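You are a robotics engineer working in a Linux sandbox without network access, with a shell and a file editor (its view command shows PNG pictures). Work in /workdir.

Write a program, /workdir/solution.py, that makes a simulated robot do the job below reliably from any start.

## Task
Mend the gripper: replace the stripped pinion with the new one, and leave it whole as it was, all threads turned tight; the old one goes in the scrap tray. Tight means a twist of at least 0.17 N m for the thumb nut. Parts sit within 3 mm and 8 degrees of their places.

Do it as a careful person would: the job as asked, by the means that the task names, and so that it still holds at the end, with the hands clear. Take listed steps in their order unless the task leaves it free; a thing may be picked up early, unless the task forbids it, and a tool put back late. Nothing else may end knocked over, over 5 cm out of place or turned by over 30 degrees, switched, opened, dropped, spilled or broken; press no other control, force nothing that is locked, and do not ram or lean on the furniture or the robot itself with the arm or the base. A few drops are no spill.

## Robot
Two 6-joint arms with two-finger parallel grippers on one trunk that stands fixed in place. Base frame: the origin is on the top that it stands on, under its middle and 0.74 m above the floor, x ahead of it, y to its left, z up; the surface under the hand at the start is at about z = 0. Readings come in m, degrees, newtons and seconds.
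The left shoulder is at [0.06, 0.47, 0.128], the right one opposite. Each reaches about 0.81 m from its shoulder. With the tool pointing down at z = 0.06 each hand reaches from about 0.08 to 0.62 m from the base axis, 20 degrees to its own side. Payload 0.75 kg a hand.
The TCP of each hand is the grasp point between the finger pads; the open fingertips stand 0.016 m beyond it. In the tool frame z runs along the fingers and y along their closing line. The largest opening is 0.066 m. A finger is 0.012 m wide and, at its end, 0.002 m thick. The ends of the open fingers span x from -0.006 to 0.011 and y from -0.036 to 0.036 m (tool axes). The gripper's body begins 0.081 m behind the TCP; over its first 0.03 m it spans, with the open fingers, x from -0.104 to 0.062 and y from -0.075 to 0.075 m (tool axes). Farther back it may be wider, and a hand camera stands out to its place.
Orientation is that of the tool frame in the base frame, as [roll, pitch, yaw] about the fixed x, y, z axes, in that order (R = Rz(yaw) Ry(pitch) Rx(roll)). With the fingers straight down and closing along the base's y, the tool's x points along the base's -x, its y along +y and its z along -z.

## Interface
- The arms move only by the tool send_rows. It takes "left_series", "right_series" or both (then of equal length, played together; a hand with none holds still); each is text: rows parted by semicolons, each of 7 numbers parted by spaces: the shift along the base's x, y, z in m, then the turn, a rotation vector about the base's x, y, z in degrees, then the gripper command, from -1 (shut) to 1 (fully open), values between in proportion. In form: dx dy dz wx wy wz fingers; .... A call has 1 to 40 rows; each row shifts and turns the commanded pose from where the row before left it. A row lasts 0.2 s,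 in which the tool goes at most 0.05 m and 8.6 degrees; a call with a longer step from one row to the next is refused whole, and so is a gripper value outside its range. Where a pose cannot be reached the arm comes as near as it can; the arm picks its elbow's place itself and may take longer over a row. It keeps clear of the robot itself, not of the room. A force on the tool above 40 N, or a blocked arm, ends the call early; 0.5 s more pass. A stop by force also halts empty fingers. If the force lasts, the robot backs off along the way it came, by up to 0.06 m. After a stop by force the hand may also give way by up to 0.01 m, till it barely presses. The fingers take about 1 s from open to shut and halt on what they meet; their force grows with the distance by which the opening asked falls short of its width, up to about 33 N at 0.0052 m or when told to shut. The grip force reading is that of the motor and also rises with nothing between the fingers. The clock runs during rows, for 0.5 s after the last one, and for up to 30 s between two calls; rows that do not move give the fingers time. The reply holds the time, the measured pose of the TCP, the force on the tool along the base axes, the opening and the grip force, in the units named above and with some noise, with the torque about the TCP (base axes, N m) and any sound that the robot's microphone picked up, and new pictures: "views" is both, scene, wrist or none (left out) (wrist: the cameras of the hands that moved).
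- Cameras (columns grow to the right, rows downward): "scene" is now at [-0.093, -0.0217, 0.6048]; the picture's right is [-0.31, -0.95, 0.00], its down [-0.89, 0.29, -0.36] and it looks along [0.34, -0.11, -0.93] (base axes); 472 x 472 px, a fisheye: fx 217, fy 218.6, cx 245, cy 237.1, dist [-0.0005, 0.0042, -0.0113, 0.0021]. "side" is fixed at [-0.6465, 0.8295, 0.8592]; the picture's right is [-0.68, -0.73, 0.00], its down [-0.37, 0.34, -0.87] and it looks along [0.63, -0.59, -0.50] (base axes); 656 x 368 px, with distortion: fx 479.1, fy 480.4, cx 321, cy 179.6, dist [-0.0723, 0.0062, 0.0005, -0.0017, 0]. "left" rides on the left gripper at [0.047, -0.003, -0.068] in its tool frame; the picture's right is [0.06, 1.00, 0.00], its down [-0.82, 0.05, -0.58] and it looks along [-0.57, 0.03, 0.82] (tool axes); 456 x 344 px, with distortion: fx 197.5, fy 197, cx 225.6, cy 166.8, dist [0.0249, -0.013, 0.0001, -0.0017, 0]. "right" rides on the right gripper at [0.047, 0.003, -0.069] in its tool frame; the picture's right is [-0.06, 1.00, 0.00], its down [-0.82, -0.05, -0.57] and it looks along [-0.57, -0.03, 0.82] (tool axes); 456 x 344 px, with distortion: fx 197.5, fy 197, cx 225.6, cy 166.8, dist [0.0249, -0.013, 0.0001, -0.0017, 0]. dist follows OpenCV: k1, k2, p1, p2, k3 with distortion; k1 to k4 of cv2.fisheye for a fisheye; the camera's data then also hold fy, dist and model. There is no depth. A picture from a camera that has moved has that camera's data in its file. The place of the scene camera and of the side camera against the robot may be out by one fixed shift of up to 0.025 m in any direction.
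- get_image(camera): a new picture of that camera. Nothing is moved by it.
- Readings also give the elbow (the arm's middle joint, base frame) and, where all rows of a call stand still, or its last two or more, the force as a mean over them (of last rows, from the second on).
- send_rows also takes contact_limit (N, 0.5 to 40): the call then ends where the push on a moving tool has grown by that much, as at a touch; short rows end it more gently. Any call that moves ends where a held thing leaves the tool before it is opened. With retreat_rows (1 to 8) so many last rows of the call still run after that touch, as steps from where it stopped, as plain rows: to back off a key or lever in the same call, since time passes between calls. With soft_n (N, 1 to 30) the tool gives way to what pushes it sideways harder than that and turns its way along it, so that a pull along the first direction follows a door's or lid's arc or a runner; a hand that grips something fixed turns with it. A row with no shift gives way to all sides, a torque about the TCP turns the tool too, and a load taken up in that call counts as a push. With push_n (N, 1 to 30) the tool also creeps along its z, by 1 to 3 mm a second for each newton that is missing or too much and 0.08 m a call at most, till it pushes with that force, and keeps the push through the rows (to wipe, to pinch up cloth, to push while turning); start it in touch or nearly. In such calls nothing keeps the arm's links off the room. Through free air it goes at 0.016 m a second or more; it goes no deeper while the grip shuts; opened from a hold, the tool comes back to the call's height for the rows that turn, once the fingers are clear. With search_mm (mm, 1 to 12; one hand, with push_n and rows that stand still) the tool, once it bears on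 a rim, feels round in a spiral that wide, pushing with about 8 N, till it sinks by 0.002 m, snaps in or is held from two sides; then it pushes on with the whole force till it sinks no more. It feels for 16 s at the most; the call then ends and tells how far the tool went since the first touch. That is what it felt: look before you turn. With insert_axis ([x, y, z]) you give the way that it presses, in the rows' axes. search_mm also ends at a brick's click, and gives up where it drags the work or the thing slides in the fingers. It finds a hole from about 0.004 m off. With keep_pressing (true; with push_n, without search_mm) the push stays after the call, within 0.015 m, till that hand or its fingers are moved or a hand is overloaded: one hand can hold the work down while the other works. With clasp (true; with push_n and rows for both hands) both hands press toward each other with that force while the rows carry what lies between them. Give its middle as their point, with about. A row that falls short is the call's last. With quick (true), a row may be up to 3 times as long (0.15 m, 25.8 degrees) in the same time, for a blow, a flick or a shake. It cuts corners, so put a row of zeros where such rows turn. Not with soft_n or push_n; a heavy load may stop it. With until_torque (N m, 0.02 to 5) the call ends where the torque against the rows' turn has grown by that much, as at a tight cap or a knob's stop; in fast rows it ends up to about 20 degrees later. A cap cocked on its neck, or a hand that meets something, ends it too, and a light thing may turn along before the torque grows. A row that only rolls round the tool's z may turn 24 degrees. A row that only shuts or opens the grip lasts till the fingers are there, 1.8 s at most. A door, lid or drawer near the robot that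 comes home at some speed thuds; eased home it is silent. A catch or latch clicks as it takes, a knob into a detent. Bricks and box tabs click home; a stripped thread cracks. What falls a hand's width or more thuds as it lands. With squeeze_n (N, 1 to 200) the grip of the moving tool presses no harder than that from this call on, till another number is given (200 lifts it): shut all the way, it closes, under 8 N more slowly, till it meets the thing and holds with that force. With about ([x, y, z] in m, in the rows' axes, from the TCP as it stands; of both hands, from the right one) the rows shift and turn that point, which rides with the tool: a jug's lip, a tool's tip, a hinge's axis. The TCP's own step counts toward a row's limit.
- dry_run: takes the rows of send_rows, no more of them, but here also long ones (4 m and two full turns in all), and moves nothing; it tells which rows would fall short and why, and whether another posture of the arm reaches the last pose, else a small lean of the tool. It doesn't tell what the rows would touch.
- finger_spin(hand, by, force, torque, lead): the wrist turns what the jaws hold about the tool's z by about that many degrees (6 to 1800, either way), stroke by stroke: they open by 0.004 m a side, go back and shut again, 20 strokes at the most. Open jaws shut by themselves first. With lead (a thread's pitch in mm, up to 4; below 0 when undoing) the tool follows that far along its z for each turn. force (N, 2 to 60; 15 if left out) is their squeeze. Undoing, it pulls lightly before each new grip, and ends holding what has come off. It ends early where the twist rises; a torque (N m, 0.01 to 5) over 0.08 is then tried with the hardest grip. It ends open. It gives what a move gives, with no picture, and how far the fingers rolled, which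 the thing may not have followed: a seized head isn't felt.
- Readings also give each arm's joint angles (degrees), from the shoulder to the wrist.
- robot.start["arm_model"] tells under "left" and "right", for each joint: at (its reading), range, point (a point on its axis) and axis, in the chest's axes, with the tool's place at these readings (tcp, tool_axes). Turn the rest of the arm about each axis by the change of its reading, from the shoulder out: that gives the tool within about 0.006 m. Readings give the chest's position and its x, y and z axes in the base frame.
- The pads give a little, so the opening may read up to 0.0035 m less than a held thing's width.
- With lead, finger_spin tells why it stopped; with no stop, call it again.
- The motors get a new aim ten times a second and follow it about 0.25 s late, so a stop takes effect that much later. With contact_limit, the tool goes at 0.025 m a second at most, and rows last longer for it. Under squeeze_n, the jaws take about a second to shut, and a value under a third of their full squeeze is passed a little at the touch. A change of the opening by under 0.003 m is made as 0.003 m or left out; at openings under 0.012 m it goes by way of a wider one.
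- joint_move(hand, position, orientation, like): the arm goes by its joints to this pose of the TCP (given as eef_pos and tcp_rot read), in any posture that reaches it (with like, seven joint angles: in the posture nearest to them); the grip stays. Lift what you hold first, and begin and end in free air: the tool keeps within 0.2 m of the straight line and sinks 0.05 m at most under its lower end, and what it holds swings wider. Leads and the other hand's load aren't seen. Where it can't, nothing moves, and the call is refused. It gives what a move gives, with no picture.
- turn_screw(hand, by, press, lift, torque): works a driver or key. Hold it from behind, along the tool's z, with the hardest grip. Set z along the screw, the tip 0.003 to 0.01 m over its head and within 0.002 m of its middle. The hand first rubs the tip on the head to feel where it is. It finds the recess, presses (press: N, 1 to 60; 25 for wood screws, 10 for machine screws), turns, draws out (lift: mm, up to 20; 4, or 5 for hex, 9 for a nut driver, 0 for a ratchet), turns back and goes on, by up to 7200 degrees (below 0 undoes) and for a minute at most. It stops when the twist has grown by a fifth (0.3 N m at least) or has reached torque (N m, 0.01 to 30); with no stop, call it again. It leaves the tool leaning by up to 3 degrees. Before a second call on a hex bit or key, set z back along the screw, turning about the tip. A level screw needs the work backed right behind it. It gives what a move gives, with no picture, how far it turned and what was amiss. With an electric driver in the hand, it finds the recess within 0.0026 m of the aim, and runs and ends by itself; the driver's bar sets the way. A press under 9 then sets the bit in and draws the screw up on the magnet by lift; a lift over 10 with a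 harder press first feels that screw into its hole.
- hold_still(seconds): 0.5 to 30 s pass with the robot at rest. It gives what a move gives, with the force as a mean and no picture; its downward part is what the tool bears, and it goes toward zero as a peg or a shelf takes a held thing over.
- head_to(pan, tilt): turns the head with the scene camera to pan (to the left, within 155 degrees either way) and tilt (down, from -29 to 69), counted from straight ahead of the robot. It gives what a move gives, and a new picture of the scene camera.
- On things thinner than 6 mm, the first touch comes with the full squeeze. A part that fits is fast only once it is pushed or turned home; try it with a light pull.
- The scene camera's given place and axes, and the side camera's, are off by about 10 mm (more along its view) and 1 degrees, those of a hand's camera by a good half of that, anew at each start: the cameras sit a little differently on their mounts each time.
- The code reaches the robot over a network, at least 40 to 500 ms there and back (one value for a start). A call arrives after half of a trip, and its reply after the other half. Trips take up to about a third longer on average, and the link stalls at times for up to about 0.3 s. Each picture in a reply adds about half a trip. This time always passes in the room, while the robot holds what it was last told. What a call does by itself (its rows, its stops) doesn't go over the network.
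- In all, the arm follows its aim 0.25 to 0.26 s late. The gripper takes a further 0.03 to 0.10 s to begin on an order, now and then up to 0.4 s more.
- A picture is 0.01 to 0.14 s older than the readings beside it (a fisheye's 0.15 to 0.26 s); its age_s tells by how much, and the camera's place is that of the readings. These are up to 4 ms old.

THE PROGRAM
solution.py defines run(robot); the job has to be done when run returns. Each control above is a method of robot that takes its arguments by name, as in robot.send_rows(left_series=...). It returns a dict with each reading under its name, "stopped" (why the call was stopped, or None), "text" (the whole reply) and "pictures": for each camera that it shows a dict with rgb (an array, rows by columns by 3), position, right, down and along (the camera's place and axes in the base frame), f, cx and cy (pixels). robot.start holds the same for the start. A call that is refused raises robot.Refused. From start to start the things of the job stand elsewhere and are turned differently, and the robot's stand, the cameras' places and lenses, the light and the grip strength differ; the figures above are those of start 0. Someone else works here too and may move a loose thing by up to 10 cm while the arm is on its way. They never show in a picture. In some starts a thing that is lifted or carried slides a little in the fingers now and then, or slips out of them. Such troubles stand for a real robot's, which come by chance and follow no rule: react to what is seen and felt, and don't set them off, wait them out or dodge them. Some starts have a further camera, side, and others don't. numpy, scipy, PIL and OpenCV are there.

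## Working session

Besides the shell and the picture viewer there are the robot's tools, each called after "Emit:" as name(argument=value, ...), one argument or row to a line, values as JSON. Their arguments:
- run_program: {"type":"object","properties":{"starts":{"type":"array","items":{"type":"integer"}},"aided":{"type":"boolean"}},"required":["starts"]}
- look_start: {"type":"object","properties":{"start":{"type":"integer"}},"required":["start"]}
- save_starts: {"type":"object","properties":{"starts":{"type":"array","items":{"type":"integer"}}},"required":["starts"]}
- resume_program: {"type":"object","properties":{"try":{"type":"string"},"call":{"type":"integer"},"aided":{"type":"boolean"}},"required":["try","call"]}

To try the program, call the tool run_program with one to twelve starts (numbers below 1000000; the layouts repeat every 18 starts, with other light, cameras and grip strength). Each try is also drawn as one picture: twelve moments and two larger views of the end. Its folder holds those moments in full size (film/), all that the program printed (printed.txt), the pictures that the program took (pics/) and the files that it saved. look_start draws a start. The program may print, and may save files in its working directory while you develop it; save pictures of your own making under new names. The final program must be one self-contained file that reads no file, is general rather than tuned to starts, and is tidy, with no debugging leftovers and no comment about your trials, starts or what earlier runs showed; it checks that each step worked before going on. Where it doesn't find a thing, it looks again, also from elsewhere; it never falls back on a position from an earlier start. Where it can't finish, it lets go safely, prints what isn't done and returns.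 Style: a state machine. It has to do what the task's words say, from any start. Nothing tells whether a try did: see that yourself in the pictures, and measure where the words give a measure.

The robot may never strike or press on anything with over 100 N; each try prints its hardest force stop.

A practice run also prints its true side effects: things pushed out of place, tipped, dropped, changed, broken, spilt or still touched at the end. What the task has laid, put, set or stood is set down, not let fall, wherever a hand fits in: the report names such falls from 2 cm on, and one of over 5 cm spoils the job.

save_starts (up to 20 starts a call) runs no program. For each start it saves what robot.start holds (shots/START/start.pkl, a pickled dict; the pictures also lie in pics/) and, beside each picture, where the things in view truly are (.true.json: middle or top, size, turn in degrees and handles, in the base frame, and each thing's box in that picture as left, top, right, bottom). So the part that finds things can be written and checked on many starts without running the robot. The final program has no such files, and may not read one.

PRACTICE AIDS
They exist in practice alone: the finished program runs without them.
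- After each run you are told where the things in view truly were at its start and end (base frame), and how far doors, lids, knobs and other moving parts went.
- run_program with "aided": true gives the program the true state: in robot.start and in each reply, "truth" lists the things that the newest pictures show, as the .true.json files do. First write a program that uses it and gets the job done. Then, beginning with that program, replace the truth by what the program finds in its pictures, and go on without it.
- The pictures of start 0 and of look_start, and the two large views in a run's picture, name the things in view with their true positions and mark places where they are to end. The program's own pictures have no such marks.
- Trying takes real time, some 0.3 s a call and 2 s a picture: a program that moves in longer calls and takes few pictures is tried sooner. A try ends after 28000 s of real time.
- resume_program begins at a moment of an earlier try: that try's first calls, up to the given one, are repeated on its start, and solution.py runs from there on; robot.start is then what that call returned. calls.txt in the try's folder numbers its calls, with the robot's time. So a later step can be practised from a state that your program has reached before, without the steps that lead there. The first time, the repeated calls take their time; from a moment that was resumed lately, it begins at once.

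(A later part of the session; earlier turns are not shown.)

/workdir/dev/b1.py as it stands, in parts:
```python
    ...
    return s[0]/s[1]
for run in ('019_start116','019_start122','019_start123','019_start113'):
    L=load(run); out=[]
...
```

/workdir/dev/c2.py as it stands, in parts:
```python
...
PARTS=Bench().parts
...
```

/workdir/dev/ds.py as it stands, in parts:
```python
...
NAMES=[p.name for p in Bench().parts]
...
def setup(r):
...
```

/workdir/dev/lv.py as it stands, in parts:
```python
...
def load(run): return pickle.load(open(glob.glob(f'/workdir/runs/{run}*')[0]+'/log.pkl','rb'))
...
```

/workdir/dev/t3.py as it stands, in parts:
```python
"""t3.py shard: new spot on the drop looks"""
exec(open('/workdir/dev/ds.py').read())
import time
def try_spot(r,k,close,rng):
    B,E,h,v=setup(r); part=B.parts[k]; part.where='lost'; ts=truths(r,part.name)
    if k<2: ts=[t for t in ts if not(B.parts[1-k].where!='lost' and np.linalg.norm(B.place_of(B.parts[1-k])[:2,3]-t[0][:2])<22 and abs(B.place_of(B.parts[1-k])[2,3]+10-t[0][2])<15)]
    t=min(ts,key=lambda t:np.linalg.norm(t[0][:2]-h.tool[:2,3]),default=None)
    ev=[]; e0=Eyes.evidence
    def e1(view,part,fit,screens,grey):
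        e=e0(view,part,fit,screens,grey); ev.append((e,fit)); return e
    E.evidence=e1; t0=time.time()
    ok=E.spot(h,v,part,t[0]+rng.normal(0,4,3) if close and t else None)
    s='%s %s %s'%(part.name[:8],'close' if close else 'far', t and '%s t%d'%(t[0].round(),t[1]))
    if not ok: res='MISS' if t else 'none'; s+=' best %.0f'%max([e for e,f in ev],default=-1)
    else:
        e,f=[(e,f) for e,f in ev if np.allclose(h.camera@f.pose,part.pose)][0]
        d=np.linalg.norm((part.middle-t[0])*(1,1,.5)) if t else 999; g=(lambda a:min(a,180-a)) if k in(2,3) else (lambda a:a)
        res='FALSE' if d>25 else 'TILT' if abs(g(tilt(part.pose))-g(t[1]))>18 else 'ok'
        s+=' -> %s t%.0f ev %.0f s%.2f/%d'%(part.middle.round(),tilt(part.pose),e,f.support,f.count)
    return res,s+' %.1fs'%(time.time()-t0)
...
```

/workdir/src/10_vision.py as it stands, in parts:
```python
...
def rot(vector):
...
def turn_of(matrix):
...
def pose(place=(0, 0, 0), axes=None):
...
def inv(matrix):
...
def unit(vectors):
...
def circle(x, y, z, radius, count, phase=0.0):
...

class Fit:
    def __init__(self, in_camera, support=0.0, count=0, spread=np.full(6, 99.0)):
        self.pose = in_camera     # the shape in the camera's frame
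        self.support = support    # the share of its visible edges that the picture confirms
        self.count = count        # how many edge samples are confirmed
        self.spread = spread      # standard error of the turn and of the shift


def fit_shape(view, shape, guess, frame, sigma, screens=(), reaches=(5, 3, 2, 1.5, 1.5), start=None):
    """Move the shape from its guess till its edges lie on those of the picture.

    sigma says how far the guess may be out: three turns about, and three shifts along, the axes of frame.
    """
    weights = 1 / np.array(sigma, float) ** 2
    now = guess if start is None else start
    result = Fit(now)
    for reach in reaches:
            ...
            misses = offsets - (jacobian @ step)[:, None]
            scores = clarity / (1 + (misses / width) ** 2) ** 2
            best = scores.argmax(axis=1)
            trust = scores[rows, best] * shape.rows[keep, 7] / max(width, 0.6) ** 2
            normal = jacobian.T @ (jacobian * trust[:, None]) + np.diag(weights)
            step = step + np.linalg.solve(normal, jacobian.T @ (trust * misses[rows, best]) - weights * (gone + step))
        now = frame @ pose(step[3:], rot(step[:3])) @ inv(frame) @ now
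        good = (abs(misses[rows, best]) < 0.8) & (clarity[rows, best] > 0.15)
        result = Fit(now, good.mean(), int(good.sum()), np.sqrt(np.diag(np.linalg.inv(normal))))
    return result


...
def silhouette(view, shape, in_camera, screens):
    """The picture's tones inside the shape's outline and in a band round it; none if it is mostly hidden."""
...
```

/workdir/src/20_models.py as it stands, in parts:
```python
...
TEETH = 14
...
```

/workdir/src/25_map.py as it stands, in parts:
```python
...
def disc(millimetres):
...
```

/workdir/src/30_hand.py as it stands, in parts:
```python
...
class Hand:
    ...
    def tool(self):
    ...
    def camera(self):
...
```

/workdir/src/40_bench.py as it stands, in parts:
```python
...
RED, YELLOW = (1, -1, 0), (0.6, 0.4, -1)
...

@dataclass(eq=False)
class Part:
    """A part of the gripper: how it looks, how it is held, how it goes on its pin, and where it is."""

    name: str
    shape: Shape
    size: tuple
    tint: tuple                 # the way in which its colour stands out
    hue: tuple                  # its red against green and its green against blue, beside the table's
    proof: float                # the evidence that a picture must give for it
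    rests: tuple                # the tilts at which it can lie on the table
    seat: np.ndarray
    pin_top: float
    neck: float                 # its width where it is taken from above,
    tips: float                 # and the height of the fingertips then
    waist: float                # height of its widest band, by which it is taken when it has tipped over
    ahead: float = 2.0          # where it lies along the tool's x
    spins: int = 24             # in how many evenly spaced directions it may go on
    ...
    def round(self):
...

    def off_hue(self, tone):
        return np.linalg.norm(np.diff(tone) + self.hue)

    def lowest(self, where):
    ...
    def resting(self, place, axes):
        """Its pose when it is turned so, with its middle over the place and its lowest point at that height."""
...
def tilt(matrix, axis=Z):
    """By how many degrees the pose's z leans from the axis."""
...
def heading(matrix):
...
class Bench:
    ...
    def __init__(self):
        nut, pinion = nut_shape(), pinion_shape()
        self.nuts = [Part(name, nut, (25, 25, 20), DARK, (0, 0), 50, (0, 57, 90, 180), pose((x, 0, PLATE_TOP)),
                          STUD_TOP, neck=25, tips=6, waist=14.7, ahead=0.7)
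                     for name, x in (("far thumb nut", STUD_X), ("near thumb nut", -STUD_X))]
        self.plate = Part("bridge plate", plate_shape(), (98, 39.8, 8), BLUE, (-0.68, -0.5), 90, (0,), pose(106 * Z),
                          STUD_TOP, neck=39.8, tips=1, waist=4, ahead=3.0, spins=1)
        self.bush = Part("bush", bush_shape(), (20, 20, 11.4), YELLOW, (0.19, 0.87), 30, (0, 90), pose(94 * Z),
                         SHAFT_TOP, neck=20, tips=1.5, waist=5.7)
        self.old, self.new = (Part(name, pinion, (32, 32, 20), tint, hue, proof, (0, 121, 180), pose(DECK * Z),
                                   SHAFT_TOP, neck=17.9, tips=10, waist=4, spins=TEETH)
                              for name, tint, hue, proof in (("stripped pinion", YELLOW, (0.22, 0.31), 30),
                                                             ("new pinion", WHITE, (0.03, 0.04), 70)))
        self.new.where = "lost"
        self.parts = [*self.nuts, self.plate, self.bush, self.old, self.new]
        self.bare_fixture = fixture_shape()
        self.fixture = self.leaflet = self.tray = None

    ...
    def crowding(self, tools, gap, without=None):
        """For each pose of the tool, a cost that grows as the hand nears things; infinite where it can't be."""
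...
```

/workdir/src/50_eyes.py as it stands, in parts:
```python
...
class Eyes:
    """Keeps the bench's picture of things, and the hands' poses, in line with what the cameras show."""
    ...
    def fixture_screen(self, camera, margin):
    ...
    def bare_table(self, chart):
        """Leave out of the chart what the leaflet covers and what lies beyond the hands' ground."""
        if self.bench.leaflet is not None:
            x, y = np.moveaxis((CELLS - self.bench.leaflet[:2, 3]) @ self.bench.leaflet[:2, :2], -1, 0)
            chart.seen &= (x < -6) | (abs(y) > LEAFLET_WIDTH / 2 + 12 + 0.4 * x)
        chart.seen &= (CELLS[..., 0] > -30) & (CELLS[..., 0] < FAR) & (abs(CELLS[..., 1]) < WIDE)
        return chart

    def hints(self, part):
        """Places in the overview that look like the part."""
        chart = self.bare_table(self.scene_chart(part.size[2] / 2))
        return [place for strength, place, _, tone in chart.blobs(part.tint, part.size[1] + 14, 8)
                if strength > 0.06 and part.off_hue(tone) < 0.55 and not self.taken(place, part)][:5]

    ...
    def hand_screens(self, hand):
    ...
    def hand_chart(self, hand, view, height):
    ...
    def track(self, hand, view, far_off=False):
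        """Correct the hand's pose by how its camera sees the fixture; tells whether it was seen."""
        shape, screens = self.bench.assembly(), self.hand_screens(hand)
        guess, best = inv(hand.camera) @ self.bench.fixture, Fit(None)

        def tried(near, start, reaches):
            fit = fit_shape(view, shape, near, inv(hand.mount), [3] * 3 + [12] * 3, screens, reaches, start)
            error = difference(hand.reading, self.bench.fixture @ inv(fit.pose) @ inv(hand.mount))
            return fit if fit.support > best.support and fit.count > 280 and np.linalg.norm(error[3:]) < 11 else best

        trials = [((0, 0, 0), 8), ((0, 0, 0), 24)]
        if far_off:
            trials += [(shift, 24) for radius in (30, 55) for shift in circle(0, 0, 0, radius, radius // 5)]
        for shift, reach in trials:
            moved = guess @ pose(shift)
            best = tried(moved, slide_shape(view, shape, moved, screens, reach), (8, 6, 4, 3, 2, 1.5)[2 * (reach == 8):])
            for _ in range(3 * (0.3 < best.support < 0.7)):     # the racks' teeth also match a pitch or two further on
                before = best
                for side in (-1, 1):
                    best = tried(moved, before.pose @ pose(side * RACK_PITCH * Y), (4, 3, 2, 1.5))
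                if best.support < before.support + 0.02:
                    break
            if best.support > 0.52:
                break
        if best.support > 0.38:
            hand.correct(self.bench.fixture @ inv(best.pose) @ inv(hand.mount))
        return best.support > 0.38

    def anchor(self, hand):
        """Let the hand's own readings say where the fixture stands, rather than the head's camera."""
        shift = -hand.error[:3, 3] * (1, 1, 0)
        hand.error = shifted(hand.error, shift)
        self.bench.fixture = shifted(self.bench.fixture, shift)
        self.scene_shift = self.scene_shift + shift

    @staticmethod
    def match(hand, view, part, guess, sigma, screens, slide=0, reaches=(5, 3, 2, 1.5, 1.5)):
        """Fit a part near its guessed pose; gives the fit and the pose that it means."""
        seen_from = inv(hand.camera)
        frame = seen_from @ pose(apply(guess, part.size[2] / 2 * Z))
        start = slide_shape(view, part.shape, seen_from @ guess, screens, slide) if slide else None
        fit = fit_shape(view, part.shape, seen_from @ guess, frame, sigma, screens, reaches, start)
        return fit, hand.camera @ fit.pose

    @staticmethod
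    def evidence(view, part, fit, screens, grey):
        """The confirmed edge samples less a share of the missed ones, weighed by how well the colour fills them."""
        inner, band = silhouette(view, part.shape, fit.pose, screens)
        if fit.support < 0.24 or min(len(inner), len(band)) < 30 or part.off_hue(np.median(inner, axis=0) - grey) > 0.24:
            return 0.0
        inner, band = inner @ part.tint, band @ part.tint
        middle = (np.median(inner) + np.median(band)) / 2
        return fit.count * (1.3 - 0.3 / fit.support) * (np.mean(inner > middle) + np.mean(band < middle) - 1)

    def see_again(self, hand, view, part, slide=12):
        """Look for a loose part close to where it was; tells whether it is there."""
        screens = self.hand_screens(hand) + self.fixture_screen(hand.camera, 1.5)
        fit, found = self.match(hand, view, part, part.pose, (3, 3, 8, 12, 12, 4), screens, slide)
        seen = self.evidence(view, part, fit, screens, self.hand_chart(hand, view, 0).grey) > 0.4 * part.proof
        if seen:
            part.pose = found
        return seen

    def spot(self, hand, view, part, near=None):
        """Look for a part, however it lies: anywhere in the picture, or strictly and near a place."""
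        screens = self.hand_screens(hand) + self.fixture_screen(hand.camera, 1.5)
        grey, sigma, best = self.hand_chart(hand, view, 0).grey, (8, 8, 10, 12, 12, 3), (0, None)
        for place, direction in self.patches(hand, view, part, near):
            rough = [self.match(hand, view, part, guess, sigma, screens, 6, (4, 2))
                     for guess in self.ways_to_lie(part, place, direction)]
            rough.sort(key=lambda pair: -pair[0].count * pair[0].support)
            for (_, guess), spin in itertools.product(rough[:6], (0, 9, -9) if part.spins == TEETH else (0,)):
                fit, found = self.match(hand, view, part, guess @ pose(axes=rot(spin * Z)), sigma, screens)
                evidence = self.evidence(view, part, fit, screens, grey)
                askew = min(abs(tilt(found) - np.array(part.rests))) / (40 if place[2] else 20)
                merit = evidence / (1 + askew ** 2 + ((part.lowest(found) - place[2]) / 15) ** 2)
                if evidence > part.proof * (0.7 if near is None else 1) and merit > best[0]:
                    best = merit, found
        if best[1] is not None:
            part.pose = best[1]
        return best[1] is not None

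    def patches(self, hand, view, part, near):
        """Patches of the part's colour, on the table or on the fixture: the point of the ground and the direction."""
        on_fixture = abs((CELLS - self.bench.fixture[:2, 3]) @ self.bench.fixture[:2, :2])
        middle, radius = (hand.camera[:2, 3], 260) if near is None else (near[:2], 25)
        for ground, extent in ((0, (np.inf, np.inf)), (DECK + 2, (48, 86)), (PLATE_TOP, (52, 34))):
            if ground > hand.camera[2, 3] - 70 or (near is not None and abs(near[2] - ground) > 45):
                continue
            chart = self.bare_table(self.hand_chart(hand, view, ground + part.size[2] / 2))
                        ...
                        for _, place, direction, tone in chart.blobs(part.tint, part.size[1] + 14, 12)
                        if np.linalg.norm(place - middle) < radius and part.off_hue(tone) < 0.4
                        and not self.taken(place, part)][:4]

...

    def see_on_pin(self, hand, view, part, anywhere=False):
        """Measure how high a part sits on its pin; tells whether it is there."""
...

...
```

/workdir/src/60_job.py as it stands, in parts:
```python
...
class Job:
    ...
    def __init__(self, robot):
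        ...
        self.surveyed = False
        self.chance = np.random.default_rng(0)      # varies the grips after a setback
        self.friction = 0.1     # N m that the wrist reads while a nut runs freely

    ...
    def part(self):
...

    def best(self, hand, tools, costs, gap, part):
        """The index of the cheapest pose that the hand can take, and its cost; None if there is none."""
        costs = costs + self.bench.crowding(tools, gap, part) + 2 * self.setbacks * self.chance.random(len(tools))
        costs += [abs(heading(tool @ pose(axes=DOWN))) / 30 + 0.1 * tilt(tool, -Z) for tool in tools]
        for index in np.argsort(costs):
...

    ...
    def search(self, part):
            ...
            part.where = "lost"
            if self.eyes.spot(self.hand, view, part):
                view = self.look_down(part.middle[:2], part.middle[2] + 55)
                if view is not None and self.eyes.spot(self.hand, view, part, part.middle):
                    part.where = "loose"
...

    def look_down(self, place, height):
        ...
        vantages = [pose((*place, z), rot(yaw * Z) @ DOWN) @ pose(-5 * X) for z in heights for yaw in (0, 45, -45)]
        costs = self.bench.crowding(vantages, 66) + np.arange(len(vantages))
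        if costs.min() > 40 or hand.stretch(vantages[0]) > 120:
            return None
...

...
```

```bash
cd /workdir; cat > dev/c4.py <<'E'
exec(open('/workdir/dev/c2.py').read().split("if __name__")[0])
HUE={0:(0,0),1:(0,0),2:(-.68,-.5),3:(.19,.87),4:(.22,.31),5:(.03,.04)}
RESTS={0:(0,57,90,180),2:(0,),3:(0,90,180),4:(0,121,180)}; RESTS[1]=RESTS[0]; RESTS[5]=RESTS[4]
def hue(c,k): return np.linalg.norm(-np.diff(c['ti'])-HUE[k])
for d in R:
    for c in d['cands']:
        i,b=c['inner'].astype(float),c['band'].astype(float); m=np.median(b,axis=0)
        di,db=np.linalg.norm(i-m,axis=1),np.linalg.norm(b-m,axis=1)
        c['J2']=2*np.mean(di[:,None]>db[None,::3])-1
        t=np.array(PARTS[d['k']].tint); c['J3']=2*np.mean((i@t)[:,None]>(b@t)[None,::3])-1
FORM={'J':lambda c:c['J'],'J2':lambda c:c['J2']*(c['con']>0.03),'J3':lambda c:c['J3'],'J2sq':lambda c:c['J2']**2*(c['con']>0.03),'JJ2':lambda c:max(c['J2'],0)*np.sqrt(max(c['J3'],0)),'sJ':lambda c:np.sqrt(max(c['J'],0))}
for name,F in FORM.items():
  print('#',name)
  for ks in ((0,1),(3,),(4,),(5,)):
    pos=[];neg=[];tl=0
    for d in R:
        k=d['k']
        if k not in ks: continue
        ev=lambda c:(c['count']-.3*c['miss'])*max(F(c),0)
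        mer=lambda c:ev(c)/(1+(min(abs(c['tilt']-t) for t in RESTS[k])/(40 if c['place'][2] else 20))**2+((c['low']-c['place'][2])/15)**2)
        C=[c for c in d['cands'] if hue(c,k)<.24 and c['free']>.5]
        n=[c for c in C if c['near']]; f=[c for c in C if c['dist']>30]
        if n: b=max(n,key=mer); pos.append(ev(b)); tl+=not b['right']
        if f: neg.append(ev(max(f,key=mer)))
    print('  ',PARTS[ks[0]].name[:8],'pos',np.percentile(pos,[0,5,10,25,50]).round(),'neg',np.sort(neg)[::-1][[0,1,2,4,8][:1+len(neg)//4]].round() if neg else None,'tilt wrong',tl)
E
python3 dev/c4.py
```

```text
# J
   far thum pos [  4.  10.  23.  46. 105.] neg [74. 69. 67. 63. 55.] tilt wrong 12
   bush pos [23. 48. 57. 69. 90.] neg None tilt wrong 2
   stripped pos [ 13.  19.  32.  55. 101.] neg [41. 40.] tilt wrong 4
   new pini pos [ 16.  62. 122. 145. 183.] neg [159. 118. 104.  89.  75.] tilt wrong 1
# J2
   far thum pos [  0.   0.   8.  46. 111.] neg [79. 63. 62. 57. 52.] tilt wrong 12
   bush pos [14. 26. 38. 58. 89.] neg None tilt wrong 1
   stripped pos [ 1.  5. 15. 36. 84.] neg [36. 35.] tilt wrong 5
   new pini pos [ 13. 108. 141. 185. 223.] neg [133.  95.  87.  73.  69.] tilt wrong 1
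# J3
   far thum pos [  4.   8.  27.  51. 111.] neg [86. 71. 64. 62. 53.] tilt wrong 12
   bush pos [25. 50. 62. 80. 95.] neg None tilt wrong 2
   stripped pos [ 11.  21.  33.  63. 108.] neg [54. 48.] tilt wrong 4
   new pini pos [ 28.  69.  89. 142. 185.] neg [162. 115. 107. 105.  90.] tilt wrong 1
# J2sq
   far thum pos [  0.   2.  13.  43. 109.] neg [58. 42. 41. 38. 32.] tilt wrong 12
   bush pos [ 5. 13. 16. 52. 78.] neg None tilt wrong 1
   stripped pos [ 0.  1.  4. 27. 61.] neg [27. 26.] tilt wrong 5
   new pini pos [ 10.  63.  98. 147. 185.] neg [112.  73.  62.  55.  39.] tilt wrong 2
# JJ2
   far thum pos [  0.   0.   6.  46. 109.] neg [71. 47. 47. 46. 39.] tilt wrong 12
   bush pos [11. 26. 38. 57. 89.] neg None tilt wrong 1
   stripped pos [ 1.  5.  8. 34. 83.] neg [35. 26.] tilt wrong 5
   new pini pos [  9.  69. 111. 134. 181.] neg [133.  71.  64.  55.  47.] tilt wrong 1
# sJ
   far thum pos [  9.  20.  28.  61. 110.] neg [90. 89. 84. 82. 76.] tilt wrong 11
   bush pos [30. 50. 60. 75. 92.] neg None tilt wrong 2
   stripped pos [ 22.  30.  38.  61. 105.] neg [55. 53.] tilt wrong 4
   new pini pos [ 30. 112. 164. 182. 217.] neg [160. 154. 137. 108. 101.] tilt wrong 1
```

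```bash
cd /workdir; python3 - <<'E'
def sub(f,a,b):
    s=open(f).read(); assert s.count(a)==1,(f,a,s.count(a)); open(f,'w').write(s.replace(a,b))
def cut(f,a,b,new):
    s=open(f).read(); i=s.index(a); j=s.index(b,i); open(f,'w').write(s[:i]+new+s[j:])
J='src/60_job.py'; Y='src/50_eyes.py'
cut(Y,"        inner, band = inner @ part.tint","    def see_again(",'''        inner, band = (np.linalg.norm(tones, axis=1) + 0.6 * tones @ unit(np.array(part.tint))
                       for tones in (inner - np.median(band, axis=0), band - np.median(band, axis=0)))
        return fit.count * (1.3 - 0.3 / fit.support) * (2 * np.mean(inner[:, None] > band) - 1)

''')
sub(Y,'''    def spot(self, hand, view, part, near=None):
        """Look for a part, however it lies: anywhere in the picture, or strictly and near a place."""''','''    def spot(self, hand, view, part, strictness, near=None):
        """Look for a part, however it lies, anywhere in the picture or near a place; tells whether it is there."""''')
sub(Y,"evidence > part.proof * (0.7 if near is None else 1) and","evidence > strictness * part.proof and")
sub(J,"            if self.eyes.spot(self.hand, view, part):","            if self.eyes.spot(self.hand, view, part, max(0.6 - 0.15 * self.setbacks, 0.3)):")
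sub(J,"self.eyes.spot(self.hand, view, part, part.middle):","self.eyes.spot(self.hand, view, part, max(1 - 0.1 * self.setbacks, 0.7), part.middle):")
sub(J,"        costs = self.bench.crowding(vantages, 66) + np.arange(len(vantages))\n","        costs = self.bench.crowding(vantages, 66) + np.arange(len(vantages)) + self.whims(len(vantages))\n")
sub(J,"        costs = costs + self.bench.crowding(tools, gap, part) + 2 * self.setbacks * self.chance.random(len(tools))\n","        costs = costs + self.bench.crowding(tools, gap, part) + self.whims(len(tools))\n")
sub(J,'''    def best(self, hand''','''    def whims(self, count):
        """Small random costs, so that what has failed is next tried a little differently."""
        return 2 * self.setbacks * self.chance.random(count)

    def best(self, hand''')
sub(J,"np.random.default_rng(0)      # varies the grips after a setback","np.random.default_rng(0)")
sub('dev/t3.py',"ok=E.spot(h,v,part,t[0]","ok=E.spot(h,v,part,1 if close else .6,t[0]")
E
cat > dev/t4.py <<'E'
"""evidence of logged see_again"""
exec(open('/workdir/dev/ds.py').read())
from collections import defaultdict
S=defaultdict(list)
for run in sorted(glob.glob('/workdir/runs/%s_*'%sys.argv[1])):
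    L=load(os.path.basename(run))
    for i,r in enumerate(L):
        for f in r['fits']:
            if f[0]!='see_again': continue
            B,E,h,v=setup(r); k=NAMES.index(f[1]); part=B.parts[k]; part.where='loose'; part.pose=h.camera@f[3]
            screens=E.hand_screens(h)+E.fixture_screen(h.camera,1.5)
            fit,found=E.match(h,v,part,part.pose,(3,3,8,12,12,4),screens,0 if f[2] else 24)
            e=E.evidence(v,part,fit,screens,E.hand_chart(h,v,0).grey); S[f[1][-6:]+f[1][:3]*(k>3),f[2]].append(e)
            if f[2]==(e<.6*part.proof):
                inner,band=silhouette(v,part.shape,fit.pose,screens)
                print(run[-3:],i,f[1],f[2],r['tag'],'ev %.0f s%.2f/%d'%(e,fit.support,fit.count),len(inner),len(band),len(inner) and (np.median(inner,axis=0)-E.hand_chart(h,v,0).grey).round(2))
for k,v in sorted(S.items()): print(k,len(v),np.percentile(v,[0,2,10,50,100]).round())
E
export OPENBLAS_NUM_THREADS=1; python3 dev/t3.py 0 > /tmp/c0.txt 2>&1 & python3 dev/t4.py 017;  python3 dev/t3.py 1 > /tmp/c1.txt 2>&1; wait; cat /tmp/c0.txt /tmp/c1.txt > /tmp/c.txt;  awk '{print $3, ($0~/close/?"close":"far")}' /tmp/c.txt | sort | uniq -c; grep -v " ok \| none " /tmp/c.txt | grep -v "^120.*MISS\|MISS.*far"
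```

```text
100 57 bush True park ev 0 s0.74/117 502 585 [-0.86 -1.03 -2.15]
     12 FALSE far
     16 MISS close
     36 MISS far
      3 TILT far
      3 none far
     63 ok close
    111 ok far
112 81 MISS bush close [122.  43.  92.] t90 best 13 0.7s
114 5 FALSE new pini far [279.  19.  10.] t0 -> [224.   0.  90.] t43 ev 94 s0.66/231 15.9s
116 84 FALSE stripped far [ 148. -171.   13.] t121 -> [ 35. -34.  14.] t112 ev 26 s0.37/54 3.5s
116 87 MISS stripped close [ 148. -171.   13.] t121 best -1 0.2s
118 17 MISS new pini close [107.  52.  10.] t180 best 0 1.8s
118 69 MISS bridge p close [ 318. -431.    4.] t0 best -1 0.1s
120 7 FALSE new pini far [ 70. 240.  10.] t0 -> [294. 195.  20.] t105 ev 112 s0.57/242 8.7s
122 34 FALSE far thum far [  56. -138.   11.] t57 -> [224. -23.  11.] t65 ev 58 s0.50/99 5.5s
122 58 FALSE near thu far [161. -65. 124.] t0 -> [117. -12.  89.] t91 ev 38 s0.59/89 6.4s
122 81 TILT stripped far [ 308. -410.   10.] t0 -> [ 304. -406.   12.] t119 ev 23 s0.28/113 1.6s
113 62 FALSE near thu far [ 198. -226.   11.] t57 -> [ 284. -219.   12.] t83 ev 31 s0.49/98 2.7s
115 16 FALSE new pini far [ 10. 158.  10.] t0 -> [284. 143.  12.] t138 ev 79 s0.47/202 9.0s
117 76 TILT bush far [100.  63.  80.] t0 -> [106.  61.  77.] t23 ev 110 s0.88/115 0.9s
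119 8 MISS new pini close [106. 169.  10.] t0 best 0 1.6s
119 11 MISS new pini close [106. 169.  10.] t0 best 0 1.6s
119 14 MISS new pini close [106. 169.  10.] t0 best -1 0.2s
119 17 MISS new pini close [106. 169.  10.] t0 best -1 0.2s
119 49 FALSE far thum far [ 14. -81.  11.] t57 -> [287. -61.  11.] t54 ev 34 s0.48/97 5.0s
119 71 FALSE near thu far [145. -97.  11.] t57 -> [ 324. -177.   12.] t57 ev 48 s0.66/154 5.1s
121 56 FALSE near thu far [ 165. -320.   10.] t0 -> [ 415. -169.   10.] t53 ev 49 s0.61/106 3.3s
123 34 FALSE far thum far [ 130. -379.   12.] t91 -> [165. -83.  89.] t99 ev 42 s0.55/67 5.9s
123 36 TILT far thum far [ 129. -379.   12.] t90 -> [ 126. -368.   11.] t168 ev 81 s0.51/135 3.1s
123 56 FALSE near thu far [ 190. -294.   12.] t90 -> [ 203. -113.   12.] t91 ev 63 s0.62/118 2.4sTraceback (most recent call last):
  File "/workdir/dev/t4.py", line 10, in <module>
    B,E,h,v=setup(r); k=NAMES.index(f[1]); part=B.parts[k]; part.where='loose'; part.pose=h.camera@f[3]
                        ~~~~~~~~~~~^^^^^^
ValueError: 'scrap tray' is not in list
```

```bash
cd /workdir; python3 - <<'E'
def sub(f,a,b):
    s=open(f).read(); assert s.count(a)==1,(f,a,s.count(a)); open(f,'w').write(s.replace(a,b))
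B='src/40_bench.py'; Y='src/50_eyes.py'
sub(B,'''        return np.linalg.norm(np.diff(tone) + self.hue)''','''        """How far a tone is from its own hue; within 1 they agree."""
        return np.linalg.norm(np.diff(tone) + self.hue) / (0.18 + 0.22 * np.linalg.norm(self.hue))''')
sub(Y,"part.off_hue(tone) < 0.55","part.off_hue(tone) < 2.2")
sub(Y,"part.off_hue(tone) < 0.4\n","part.off_hue(tone) < 1.5\n")
sub(Y,"- grey) > 0.24:","- grey) > 1:")
sub(Y,'''        """Leave out of the chart what the leaflet covers and what lies beyond the hands' ground."""
''','''        """Leave out of the chart the tray's red, what the leaflet covers and what lies beyond the hands' ground."""
        chart.tone[cv2.dilate(np.uint8(chart.tone @ RED > 0.55), disc(7)) > 0] = 0
''')
sub('dev/t4.py',"if f[0]!='see_again'","if f[0]!='see_again' or f[1] not in NAMES")
E
export OPENBLAS_NUM_THREADS=1; python3 dev/t4.py 017 &
cat > /tmp/x.py <<'E'
exec(open('/workdir/dev/t3.py').read().split("if __name__")[0])
for run,i,k in(('118',17,5),('116',87,4),('116',84,4),('112',81,3)):
    r=load('019_start'+run)[i]; B,E,h,v=setup(r); B.parts[k].where='lost'
    print(try_spot(r,k,True,np.random.default_rng(0)), list(E.patches(h,v,B.parts[k],None)), h.error[:3,3], B.fixture[:3,3])
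E
python3 /tmp/x.py; wait
```

```text
('MISS', 'new pini close [107.  52.  10.] t180 best 0 4.2s') [((np.float64(148.05439330543933), np.float64(47.43200836820084), 0), np.float64(167.98193940527338)), ((np.float64(4.714285714285714), np.float64(-98.0), 0), np.float64(-141.79926460617725)), ((np.float64(214.55459770114942), np.float64(159.82758620689654), 0), np.float64(177.44991421575816)), ((np.float64(119.02317880794702), np.float64(41.080298013245034), 0), np.float64(-150.1987765300327)), ((np.float64(117.74752475247524), np.float64(-8.44059405940594), 76.0), np.float64(88.93514414196953)), ((np.float64(110.9727626459144), np.float64(-7.607003891050583), 76.0), np.float64(109.07810685518024)), ((np.float64(173.96226415094338), np.float64(5.4245283018867925), 76.0), np.float64(126.93081167325727)), ((np.float64(110.84210526315789), np.float64(-8.333333333333334), 76.0), np.float64(110.25740885683726))] [ 3.82 -3.11 -0.01] [139.77 -72.14   0.  ]
('ok', 'stripped close [ 148. -171.   13.] t121 -> [ 145. -169.   13.] t124 ev 32 s0.32/128 3.1s') [((np.float64(147.0), np.float64(-170.97727272727272), 0), np.float64(-141.63662073695065)), ((np.float64(135.71646341463415), np.float64(-178.39176829268294), 0), np.float64(-144.28928141642749)), ((np.float64(341.99640287769785), np.float64(-93.93884892086331), 0), np.float64(88.56597344908056))] [-0.49  0.9   1.47] [136.15  30.87   0.  ]
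('MISS', 'stripped close [ 148. -171.   13.] t121 best 10 3.1s') [((np.float64(39.31818181818182), np.float64(-33.95454545454545), 0), np.float64(81.04898194662374)), ((np.float64(142.81914893617022), np.float64(-171.54255319148936), 0), np.float64(-163.89592478082903)), ((np.float64(141.57838983050848), np.float64(-172.9449152542373), 0), np.float64(-144.93329187096347)), ((np.float64(99.4375), np.float64(12.5), 114.0), np.float64(79.86470565704671))] [-0.49  0.9   1.47] [136.15  30.87   0.  ]
('MISS', 'bush close [122.  43.  92.] t90 best 13 1.5s') [((np.float64(119.6875), np.float64(58.333333333333336), 76.0), np.float64(109.60488399622832)), ((np.float64(109.78070175438596), np.float64(44.21052631578947), 114.0), np.float64(123.74686595899738)), ((np.float64(112.01327433628319), np.float64(42.5), 114.0), np.float64(126.61045425473381))] [-11.71  10.48   0.5 ] [130.8   38.89   0.  ]
107 92 near thumb nut True pick_up ev 27 s0.49/85 319 282 [ 0.03 -0.   -0.05]
107 127 near thumb nut True pick_up ev 25 s0.57/108 268 261 [-0.01 -0.04 -0.09]
107 182 near thumb nut True pick_up ev 21 s0.49/93 266 270 [ 0.01 -0.02 -0.07]
(' plate', False) 2 [0. 0. 0. 0. 0.]
(' plate', True) 71 [174. 179. 207. 247. 336.]
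('bush', True) 66 [ 61.  82.  96. 115. 144.]
('mb nut', False) 92 [-7. -0.  0.  0. 19.]
('mb nut', True) 138 [ 21.  31. 108. 139. 167.]
('pinionnew', False) 2 [0. 0. 0. 0. 0.]
('pinionnew', True) 67 [ 88. 102. 145. 213. 314.]
('pinionstr', True) 11 [ 57.  57.  57. 100. 165.]
```

```bash
cd /workdir; python3 - <<'E'
def sub(f,a,b):
    s=open(f).read(); assert s.count(a)>=1,(f,a,s.count(a)); open(f,'w').write(s.replace(a,b))
B='src/40_bench.py'; Y='src/50_eyes.py'
sub(B,'''    def off_hue(self, tone):
        """How far a tone is from its own hue; within 1 they agree."""
        return np.linalg.norm(np.diff(tone) + self.hue) / (0.18 + 0.22 * np.linalg.norm(self.hue))''','''    def off_colour(self, tone):
        """How far a tone is from its own, more in hue than in brightness; within 1 they agree."""
        off = tone - self.tone
        return np.linalg.norm([*np.diff(off), off.mean() / 3.3]) / (0.18 + 0.22 * np.linalg.norm(np.diff(self.tone)))''')
sub(B,"    hue: tuple                  # its red against green and its green against blue, beside the table's\n","    tone: tuple                 # the logarithm of its colour, less that of the table\n")
sub(B,"DARK, (0, 0), 50,","DARK, (-1.05, -1.05, -1.03), 50,")
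sub(B,"BLUE, (-0.68, -0.5), 90,","BLUE, (-1.2, -0.52, -0.02), 90,")
sub(B,"YELLOW, (0.19, 0.87), 30,","YELLOW, (-0.55, -0.74, -1.61), 30,")
sub(B,"(0.22, 0.31), 30)","(-0.56, -0.78, -1.09), 30)")
sub(B,"(0.03, 0.04), 70)","(0.14, 0.11, 0.07), 70)")
sub(B,"tint, hue, proof","tint, tone, proof")
sub(Y,"off_hue","off_colour")
sub(Y,"> 0.4 * part.proof","> 0.6 * part.proof")
E
cat > /tmp/x.py <<'E'
exec(open('/workdir/dev/t3.py').read().split("if __name__")[0])
r=load('019_start118')[17]; B,E,h,v=setup(r); part=B.parts[5]; part.where='lost'
e0=Eyes.evidence
def e1(view,part,fit,screens,grey):
    i,b=silhouette(view,part.shape,fit.pose,screens); P=h.camera@fit.pose
    print(P[:3,3],tilt(P),fit.support,fit.count,len(i),len(b),len(i) and np.median(i,axis=0)-grey); return e0(view,part,fit,screens,grey)
E.evidence=e1
print(E.spot(h,v,part,1,np.array([119,41,10.])), h.tool[:3,3], turn_of(h.error))
E
python3 /tmp/x.py
```

```text
[120.74  39.12   5.73] 28.60246091875907 0.14489795918367346 71 429 459 [0.18 0.18 0.18]
[120.92  39.67   6.3 ] 26.966323125151405 0.138 69 427 468 [0.18 0.18 0.18]
[120.29  40.86   8.35] 24.186294840130934 0.13188976377952755 67 416 463 [0.19 0.19 0.19]
[112.4   44.08  -0.47] 3.4677448921243137 0.19883040935672514 102 404 449 [0.4  0.37 0.33]
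[115.47  43.75  -4.23] 3.582132300638154 0.14068441064638784 74 388 440 [0.4  0.38 0.34]
[115.85  44.43  -3.2 ] 4.544283379533639 0.1285444234404537 68 385 438 [0.4  0.38 0.34]
[119.67  47.67  22.05] 144.5583405333522 0.12224938875305623 50 446 488 [0.18 0.18 0.19]
[121.89  47.15  22.64] 145.5353018116456 0.11442786069651742 46 459 492 [0.16 0.17 0.17]
[118.95  46.97  23.2 ] 148.46851741179245 0.11951219512195121 49 431 491 [0.18 0.17 0.18]
[123.95  39.51  17.88] 121.1945280318265 0.13466334164588528 54 390 430 [0.19 0.18 0.17]
[123.86  39.58  18.15] 121.06761784072944 0.13010204081632654 51 390 440 [0.21 0.21 0.19]
[124.92  40.67  17.49] 122.67375193119105 0.135 54 396 435 [0.2  0.19 0.19]
[116.27  46.03   1.77] 13.00119588680603 0.11677282377919321 55 442 458 [0.38 0.36 0.32]
[115.44  47.63   1.58] 16.263805793185 0.13978494623655913 65 443 468 [0.39 0.37 0.33]
[114.42  44.37   2.37] 7.72500417613928 0.09791666666666667 47 437 467 [0.37 0.35 0.32]
[116.25  46.7    4.8 ] 5.222360562834852 0.12375249500998003 62 426 445 [0.34 0.32 0.29]
[115.55  45.63   6.08] 9.039624919445583 0.12024048096192384 60 427 465 [0.35 0.33 0.3 ]
[117.39  46.45   2.94] 3.9061281539015877 0.10843373493975904 54 418 456 [0.36 0.34 0.31]
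[133.42  37.88  19.85] 174.3313274700551 0.11707317073170732 48 421 465 [0.03 0.04 0.05]
[132.73  36.36  19.93] 176.70406722007021 0.08048780487804878 33 429 471 [-0.    0.01  0.01]
[133.79  37.39  20.  ] 172.11736755565644 0.08759124087591241 36 419 465 [0.01 0.02 0.03]
[120.7   47.05  18.07] 119.596732849877 0.09701492537313433 39 458 483 [0.18 0.18 0.18]
[120.87  45.63  17.92] 122.84727209813288 0.08020050125313283 32 454 490 [0.16 0.16 0.17]
[122.44  44.64  17.81] 118.60596218952453 0.08395061728395062 34 454 477 [0.12 0.12 0.13]
[123.08  38.29   5.31] 24.689364157963034 0.09977827050997783 45 461 493 [0.1  0.11 0.12]
[123.16  38.36   5.12] 24.421249584478876 0.1137855579868709 52 455 483 [0.1  0.1  0.12]
[123.11  38.12   5.39] 25.714877567922215 0.08685968819599109 39 466 476 [0.12 0.12 0.12]
[127.39  39.05  -0.61] 4.58151310115416 0.09108527131782945 47 400 435 [0.16 0.16 0.16]
[127.38  37.84  -2.1 ] 7.958374183497939 0.10338345864661654 55 383 434 [0.15 0.15 0.15]
[128.16  37.95  -0.7 ] 7.3425856235376505 0.09351145038167939 49 381 431 [0.14 0.14 0.15]
[133.05  47.73   6.02] 32.16130913848109 0.059957173447537475 28 433 464 [0.19 0.19 0.2 ]
[133.23  47.99   6.15] 33.24699395756531 0.060085836909871244 28 439 458 [0.19 0.19 0.21]
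[131.86  48.7    6.01] 30.34471793762431 0.05844155844155844 27 439 462 [0.2  0.2  0.22]
[135.54  47.1   22.51] 149.5214054646856 0.08780487804878048 36 428 477 [0.15 0.16 0.18]
[134.66  45.17  22.38] 150.44491423821884 0.07579462102689487 31 438 480 [0.12 0.12 0.14]
[134.29  46.03  22.3 ] 145.7998605201878 0.0661764705882353 27 429 481 [0.13 0.14 0.15]
[130.74  45.15  -0.97] 10.680979649431265 0.09494949494949495 47 372 434 [0.21 0.21 0.22]
[130.1   45.41  -1.65] 8.144845930815533 0.0888468809073724 47 378 434 [0.22 0.22 0.24]
[130.61  45.22  -1.25] 9.773400103646278 0.1067193675889328 54 370 432 [0.22 0.22 0.23]
[130.87  43.06   7.16] 29.282724995615595 0.08782435129740519 44 431 456 [0.19 0.19 0.21]
[129.38  42.01   8.26] 35.969233455985645 0.09090909090909091 42 447 461 [0.19 0.19 0.21]
[128.68  42.35   7.89] 26.57256725281557 0.06804123711340206 33 431 464 [0.18 0.19 0.2 ]
[131.07  42.07  18.69] 178.36637030171596 0.08095238095238096 34 408 467 [0.13 0.14 0.15]
[131.16  40.82  19.22] 176.35615297283601 0.08653846153846154 36 418 477 [0.12 0.12 0.13]
[130.45  44.15  18.7 ] 176.94576507577003 0.07857142857142857 33 401 461 [0.16 0.17 0.18]
[133.56  39.71  21.86] 157.15509241895293 0.085 34 459 477 [0.12 0.13 0.14]
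[133.06  41.1   21.78] 157.48344191520454 0.0775 31 452 485 [0.14 0.15 0.16]
[131.19  39.05  21.97] 157.87853564259788 0.06172839506172839 25 450 466 [0.1  0.11 0.12]
[132.78  47.82   6.83] 31.979290971551112 0.05907172995780591 28 434 465 [0.19 0.19 0.2 ]
[133.05  48.07   7.01] 33.59082567146884 0.06465517241379311 30 443 459 [0.19 0.19 0.21]
[131.63  49.12   7.02] 31.048964524851613 0.06695464362850972 31 449 472 [0.21 0.21 0.22]
[130.72  45.34   1.62] 3.5965022552238306 0.07086614173228346 36 405 444 [0.2  0.2  0.22]
[130.65  45.46   1.63] 3.291616452202127 0.07283464566929133 37 410 441 [0.2  0.2  0.22]
[130.86  45.21   1.14] 3.577196315356922 0.04892367906066536 25 403 444 [0.2  0.2  0.21]
False [101.82  44.09  86.49] [ 0.69 -1.83  0.08]
```

```bash
cd /workdir; python3 - <<'E'
def sub(f,a,b):
    s=open(f).read(); assert s.count(a)==1,(f,a,s.count(a)); open(f,'w').write(s.replace(a,b))
Y='src/50_eyes.py'
sub(Y,'''            rough = [self.match(hand, view, part, guess, sigma, screens, 6, (4, 2))
''','''            slide = min(round(10 * view.focal[0] / np.linalg.norm(place - hand.camera[:3, 3])), 16)
            rough = [self.match(hand, view, part, guess, sigma, screens, slide, (4, 2))
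''')
E
export OPENBLAS_NUM_THREADS=1; python3 dev/t3.py 0 > /tmp/c0.txt 2>&1 &  python3 dev/t3.py 1 > /tmp/c1.txt 2>&1; wait; cat /tmp/c0.txt /tmp/c1.txt > /tmp/c.txt;  awk '{print $3, ($0~/close/?"close":"far")}' /tmp/c.txt | sort | uniq -c; grep -v " ok \| none " /tmp/c.txt | grep -v "^120.*MISS\|MISS.*far"; grep "ok.*close" /tmp/c.txt | awk '{print $4,$(NF-2)}' | sort -k1,1 -k2,2n | awk '{a[$1]=a[$1]" "$2} END{for(k in a) print k,a[k]}'
```

```text
Still running in the background as job /tmp/bash_jobs.1000/2c1401f8879d (pid 5936).
```

```bash
cat /tmp/bash_jobs.1000/2c1401f8879d/stdout
```

```text
      7 FALSE far
     14 MISS close
     44 MISS far
      1 TILT close
      4 TILT far
      3 none far
     64 ok close
    107 ok far
114 5 FALSE new pini far [279.  19.  10.] t0 -> [224.   1.  90.] t43 ev 80 s0.63/193 19.0s
116 84 FALSE stripped far [ 148. -171.   13.] t121 -> [ 35. -34.  14.] t112 ev 26 s0.37/54 3.6s
116 87 MISS stripped close [ 148. -171.   13.] t121 best 0 3.0s
118 17 TILT new pini close [107.  52.  10.] t180 -> [108.  50.  21.] t1 ev 143 s0.47/248 1.9s
118 69 MISS bridge p close [ 318. -431.    4.] t0 best -1 0.2s
120 7 FALSE new pini far [ 70. 240.  10.] t0 -> [294. 195.  20.] t105 ev 112 s0.57/242 6.4s
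122 34 FALSE far thum far [  56. -138.   11.] t57 -> [224. -23.  11.] t65 ev 58 s0.50/99 5.9s
122 59 MISS near thu close [161. -65. 124.] t0 best -1 0.2s
122 81 TILT stripped far [ 308. -410.   10.] t0 -> [ 304. -406.   12.] t119 ev 23 s0.28/113 1.6s
115 16 FALSE new pini far [ 10. 158.  10.] t0 -> [284. 143.  12.] t138 ev 79 s0.47/202 10.8s
117 5 MISS new pini close [231. 185.  16.] t29 best 65 1.7s
117 76 TILT bush far [100.  63.  80.] t0 -> [106.  61.  77.] t23 ev 110 s0.88/115 0.9s
119 8 MISS new pini close [106. 169.  10.] t0 best 48 1.9s
119 11 MISS new pini close [106. 169.  10.] t0 best 0 2.1s
119 14 MISS new pini close [106. 169.  10.] t0 best -1 0.2s
119 17 MISS new pini close [106. 169.  10.] t0 best -1 0.2s
119 30 TILT new pini far [230. 138.  13.] t121 -> [224. 146.  11.] t38 ev 43 s0.31/148 8.4s
119 71 FALSE near thu far [145. -97.  11.] t57 -> [171.  17.  82.] t83 ev 69 s0.54/97 4.5s
123 34 FALSE far thum far [ 130. -379.   12.] t91 -> [165. -91.  89.] t99 ev 44 s0.51/80 5.9s
123 36 TILT far thum far [ 129. -379.   12.] t90 -> [ 126. -368.   11.] t168 ev 81 s0.51/135 2.8s
near  66 91 100 113 127 128 130 147 151
new  110 164 190 190 194 197 201 202 215 216 225 234 240 240 240 242 267 270 271 279 282 287 291
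far  68 84 93 103 124 151 193
bush  66 70 83 95 98 99 119
stripped  41 56 94 108 120 142 156 176 189
bridge  208 212 215 220 260 293 302 308 333
```

```bash
cd /workdir; python3 - <<'E'
def sub(f,a,b):
    s=open(f).read(); assert s.count(a)==1,(f,a,s.count(a)); open(f,'w').write(s.replace(a,b))
def cut(f,a,b,new):
    s=open(f).read(); i=s.index(a); j=s.index(b,i); open(f,'w').write(s[:i]+new+s[j:])
Y='src/50_eyes.py'; V='src/10_vision.py'
cut(V,"class Fit:","def fit_shape",'''@dataclass
class Fit:
    pose: np.ndarray = None     # the shape in the camera's frame
    count: int = 0              # how many of its visible edge samples the picture confirms
    missed: int = 0             # and how many it doesn't

    @property
    def support(self):
        return self.count / max(self.count + self.missed, 1)

    @property
    def score(self):
        return self.count - 0.3 * self.missed


''')
sub(V,"        result = Fit(now, good.mean(), int(good.sum()), np.sqrt(np.diag(np.linalg.inv(normal))))","        result = Fit(now, good.sum(), (~good).sum())")
sub(Y,"Fit(None)","Fit()")
cut(Y,"    @staticmethod\n    def evidence","        inner, band = (np",'''    @staticmethod
    def evidence(view, part, fit, screens, grey):
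        """A fit's score, weighed by how well the part's colour fills its outline and ends there."""
        inner, band = silhouette(view, part.shape, fit.pose, screens)
        if fit.score < 0 or min(len(inner), len(band)) < 30 or part.off_colour(np.median(inner, axis=0) - grey) > 1:
            return 0.0
''')
sub(Y,"fit.count * (1.3 - 0.3 / fit.support) * (2","fit.score * (2")
cut(Y,"        grey, sigma, best = ","    def patches(",'''        grey, best = self.hand_chart(hand, view, 0).grey, (0, None)
        angles = {*part.rests, 28, *[152] * (180 in part.rests)}
        for (place, direction), angle in itertools.product(self.patches(hand, view, part, near), angles):
            fit, found = self.best_match(hand, view, part, self.ways_to_lie(part, place, direction, angle), screens)
            evidence = self.evidence(view, part, fit, screens, grey)
            askew = min(abs(tilt(found) - np.array(part.rests))) / (40 if place[2] else 20)
            merit = evidence / (1 + askew ** 2 + ((part.lowest(found) - place[2]) / 15) ** 2)
            if evidence > strictness * part.proof and merit > best[0]:
                best = merit, found
        if best[1] is not None:
            part.pose = best[1]
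        return best[1] is not None

    def best_match(self, hand, view, part, guesses, screens):
        """Take the guess that fits best, and turn it a little every way for as long as it fits better."""
        sigma, middle = (8, 8, 10, 12, 12, 3), pose(part.size[2] / 2 * Z)
        slide = min(round(9 * view.focal[0] / np.linalg.norm((guesses[0] - hand.camera)[:3, 3])), 14)
        best = max((self.match(hand, view, part, guess, sigma, screens, slide, (4, 2)) for guess in guesses),
                   key=lambda pair: pair[0].score)
        nudges = [0 * Z, *circle(0, 0, 0, 14, 4), *[9 * Z, -9 * Z] * (part.spins == TEETH)]
        for _ in range(4 * (best[0].support > 0.2)):
            before = best
            best = max((self.match(hand, view, part, before[1] @ middle @ pose(axes=rot(nudge)) @ inv(middle),
                                   sigma, screens, reaches=(3, 2, 1.5)) for nudge in nudges),
                       key=lambda pair: pair[0].score)
            if best[0].score < before[0].score + 0.05 * part.proof:
                break
        return best

''')
cut(Y,"    @staticmethod\n    def ways_to_lie","    def see_on_pin",'''    @staticmethod
    def ways_to_lie(part, place, direction, angle):
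        if not part.round and part.pose is not None:
            direction += 180 * round((heading(part.pose) - direction) / 180)
        leans = circle(0, 0, 0, angle, 1 + round(11 * np.sin(np.radians(angle))))
        spins = (0, 9, -9) if part.spins == TEETH and len(leans) < 8 else (0,)
        return [part.resting(place, rot(lean) @ rot((direction + spin) * Z)) for lean in leans for spin in spins]

''')
sub('dev/t3.py',"        print(run[-3:],i,","        if len(sys.argv)>2 and not close: continue\n        print(run[-3:],i,")
E
grep -n "spread" src/* dev/log.py
cat > dev/t3.sh <<'E'
export OPENBLAS_NUM_THREADS=1; cd /workdir; python3 dev/t3.py 0 $1 > /tmp/c0.txt 2>&1 &  python3 dev/t3.py 1 $1 > /tmp/c1.txt 2>&1; wait; cat /tmp/c0.txt /tmp/c1.txt > /tmp/c.txt;  awk '{print $3, ($0~/close/?"close":"far")}' /tmp/c.txt | sort | uniq -c; grep -v " ok \| none " /tmp/c.txt | grep -v "^120.*MISS\|MISS.*far"; grep "ok.*close" /tmp/c.txt | awk '{print $4,$(NF-2)}' | sort -k1,1 -k2,2n | awk '{a[$1]=a[$1]" "$2} END{for(k in a) print k,a[k]}'
E
bash dev/t3.sh close
```

```text
     11 MISS close
      2 TILT close
     66 ok close
116 87 MISS stripped close [ 148. -171.   13.] t121 best 0 3.5s
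118 17 TILT new pini close [107.  52.  10.] t180 -> [112.  48.   4.] t162 ev 186 s0.84/218 3.2s
118 69 MISS bridge p close [ 318. -431.    4.] t0 best -1 0.1s
118 87 TILT stripped close [148. -36.  84.] t180 -> [152. -41.  81.] t156 ev 61 s0.55/137 7.4s
122 59 MISS near thu close [161. -65. 124.] t0 best -1 0.2s
119 11 MISS new pini close [106. 169.  10.] t0 best 0 1.8s
119 14 MISS new pini close [106. 169.  10.] t0 best -1 0.3s
119 17 MISS new pini close [106. 169.  10.] t0 best -1 0.4s
near  72 91 106 113 128 136 148 150 161
new  110 165 189 195 196 198 201 218 219 221 225 236 237 237 241 242 243 253 267 268 270 281 284 288 294
far  60 68 85 95 122 132 151 195
bush  70 71 96 101 101 103 116
stripped  96 101 118 118 143 154 176 199
bridge  234 235 242 271 292 307 309 325 332
```

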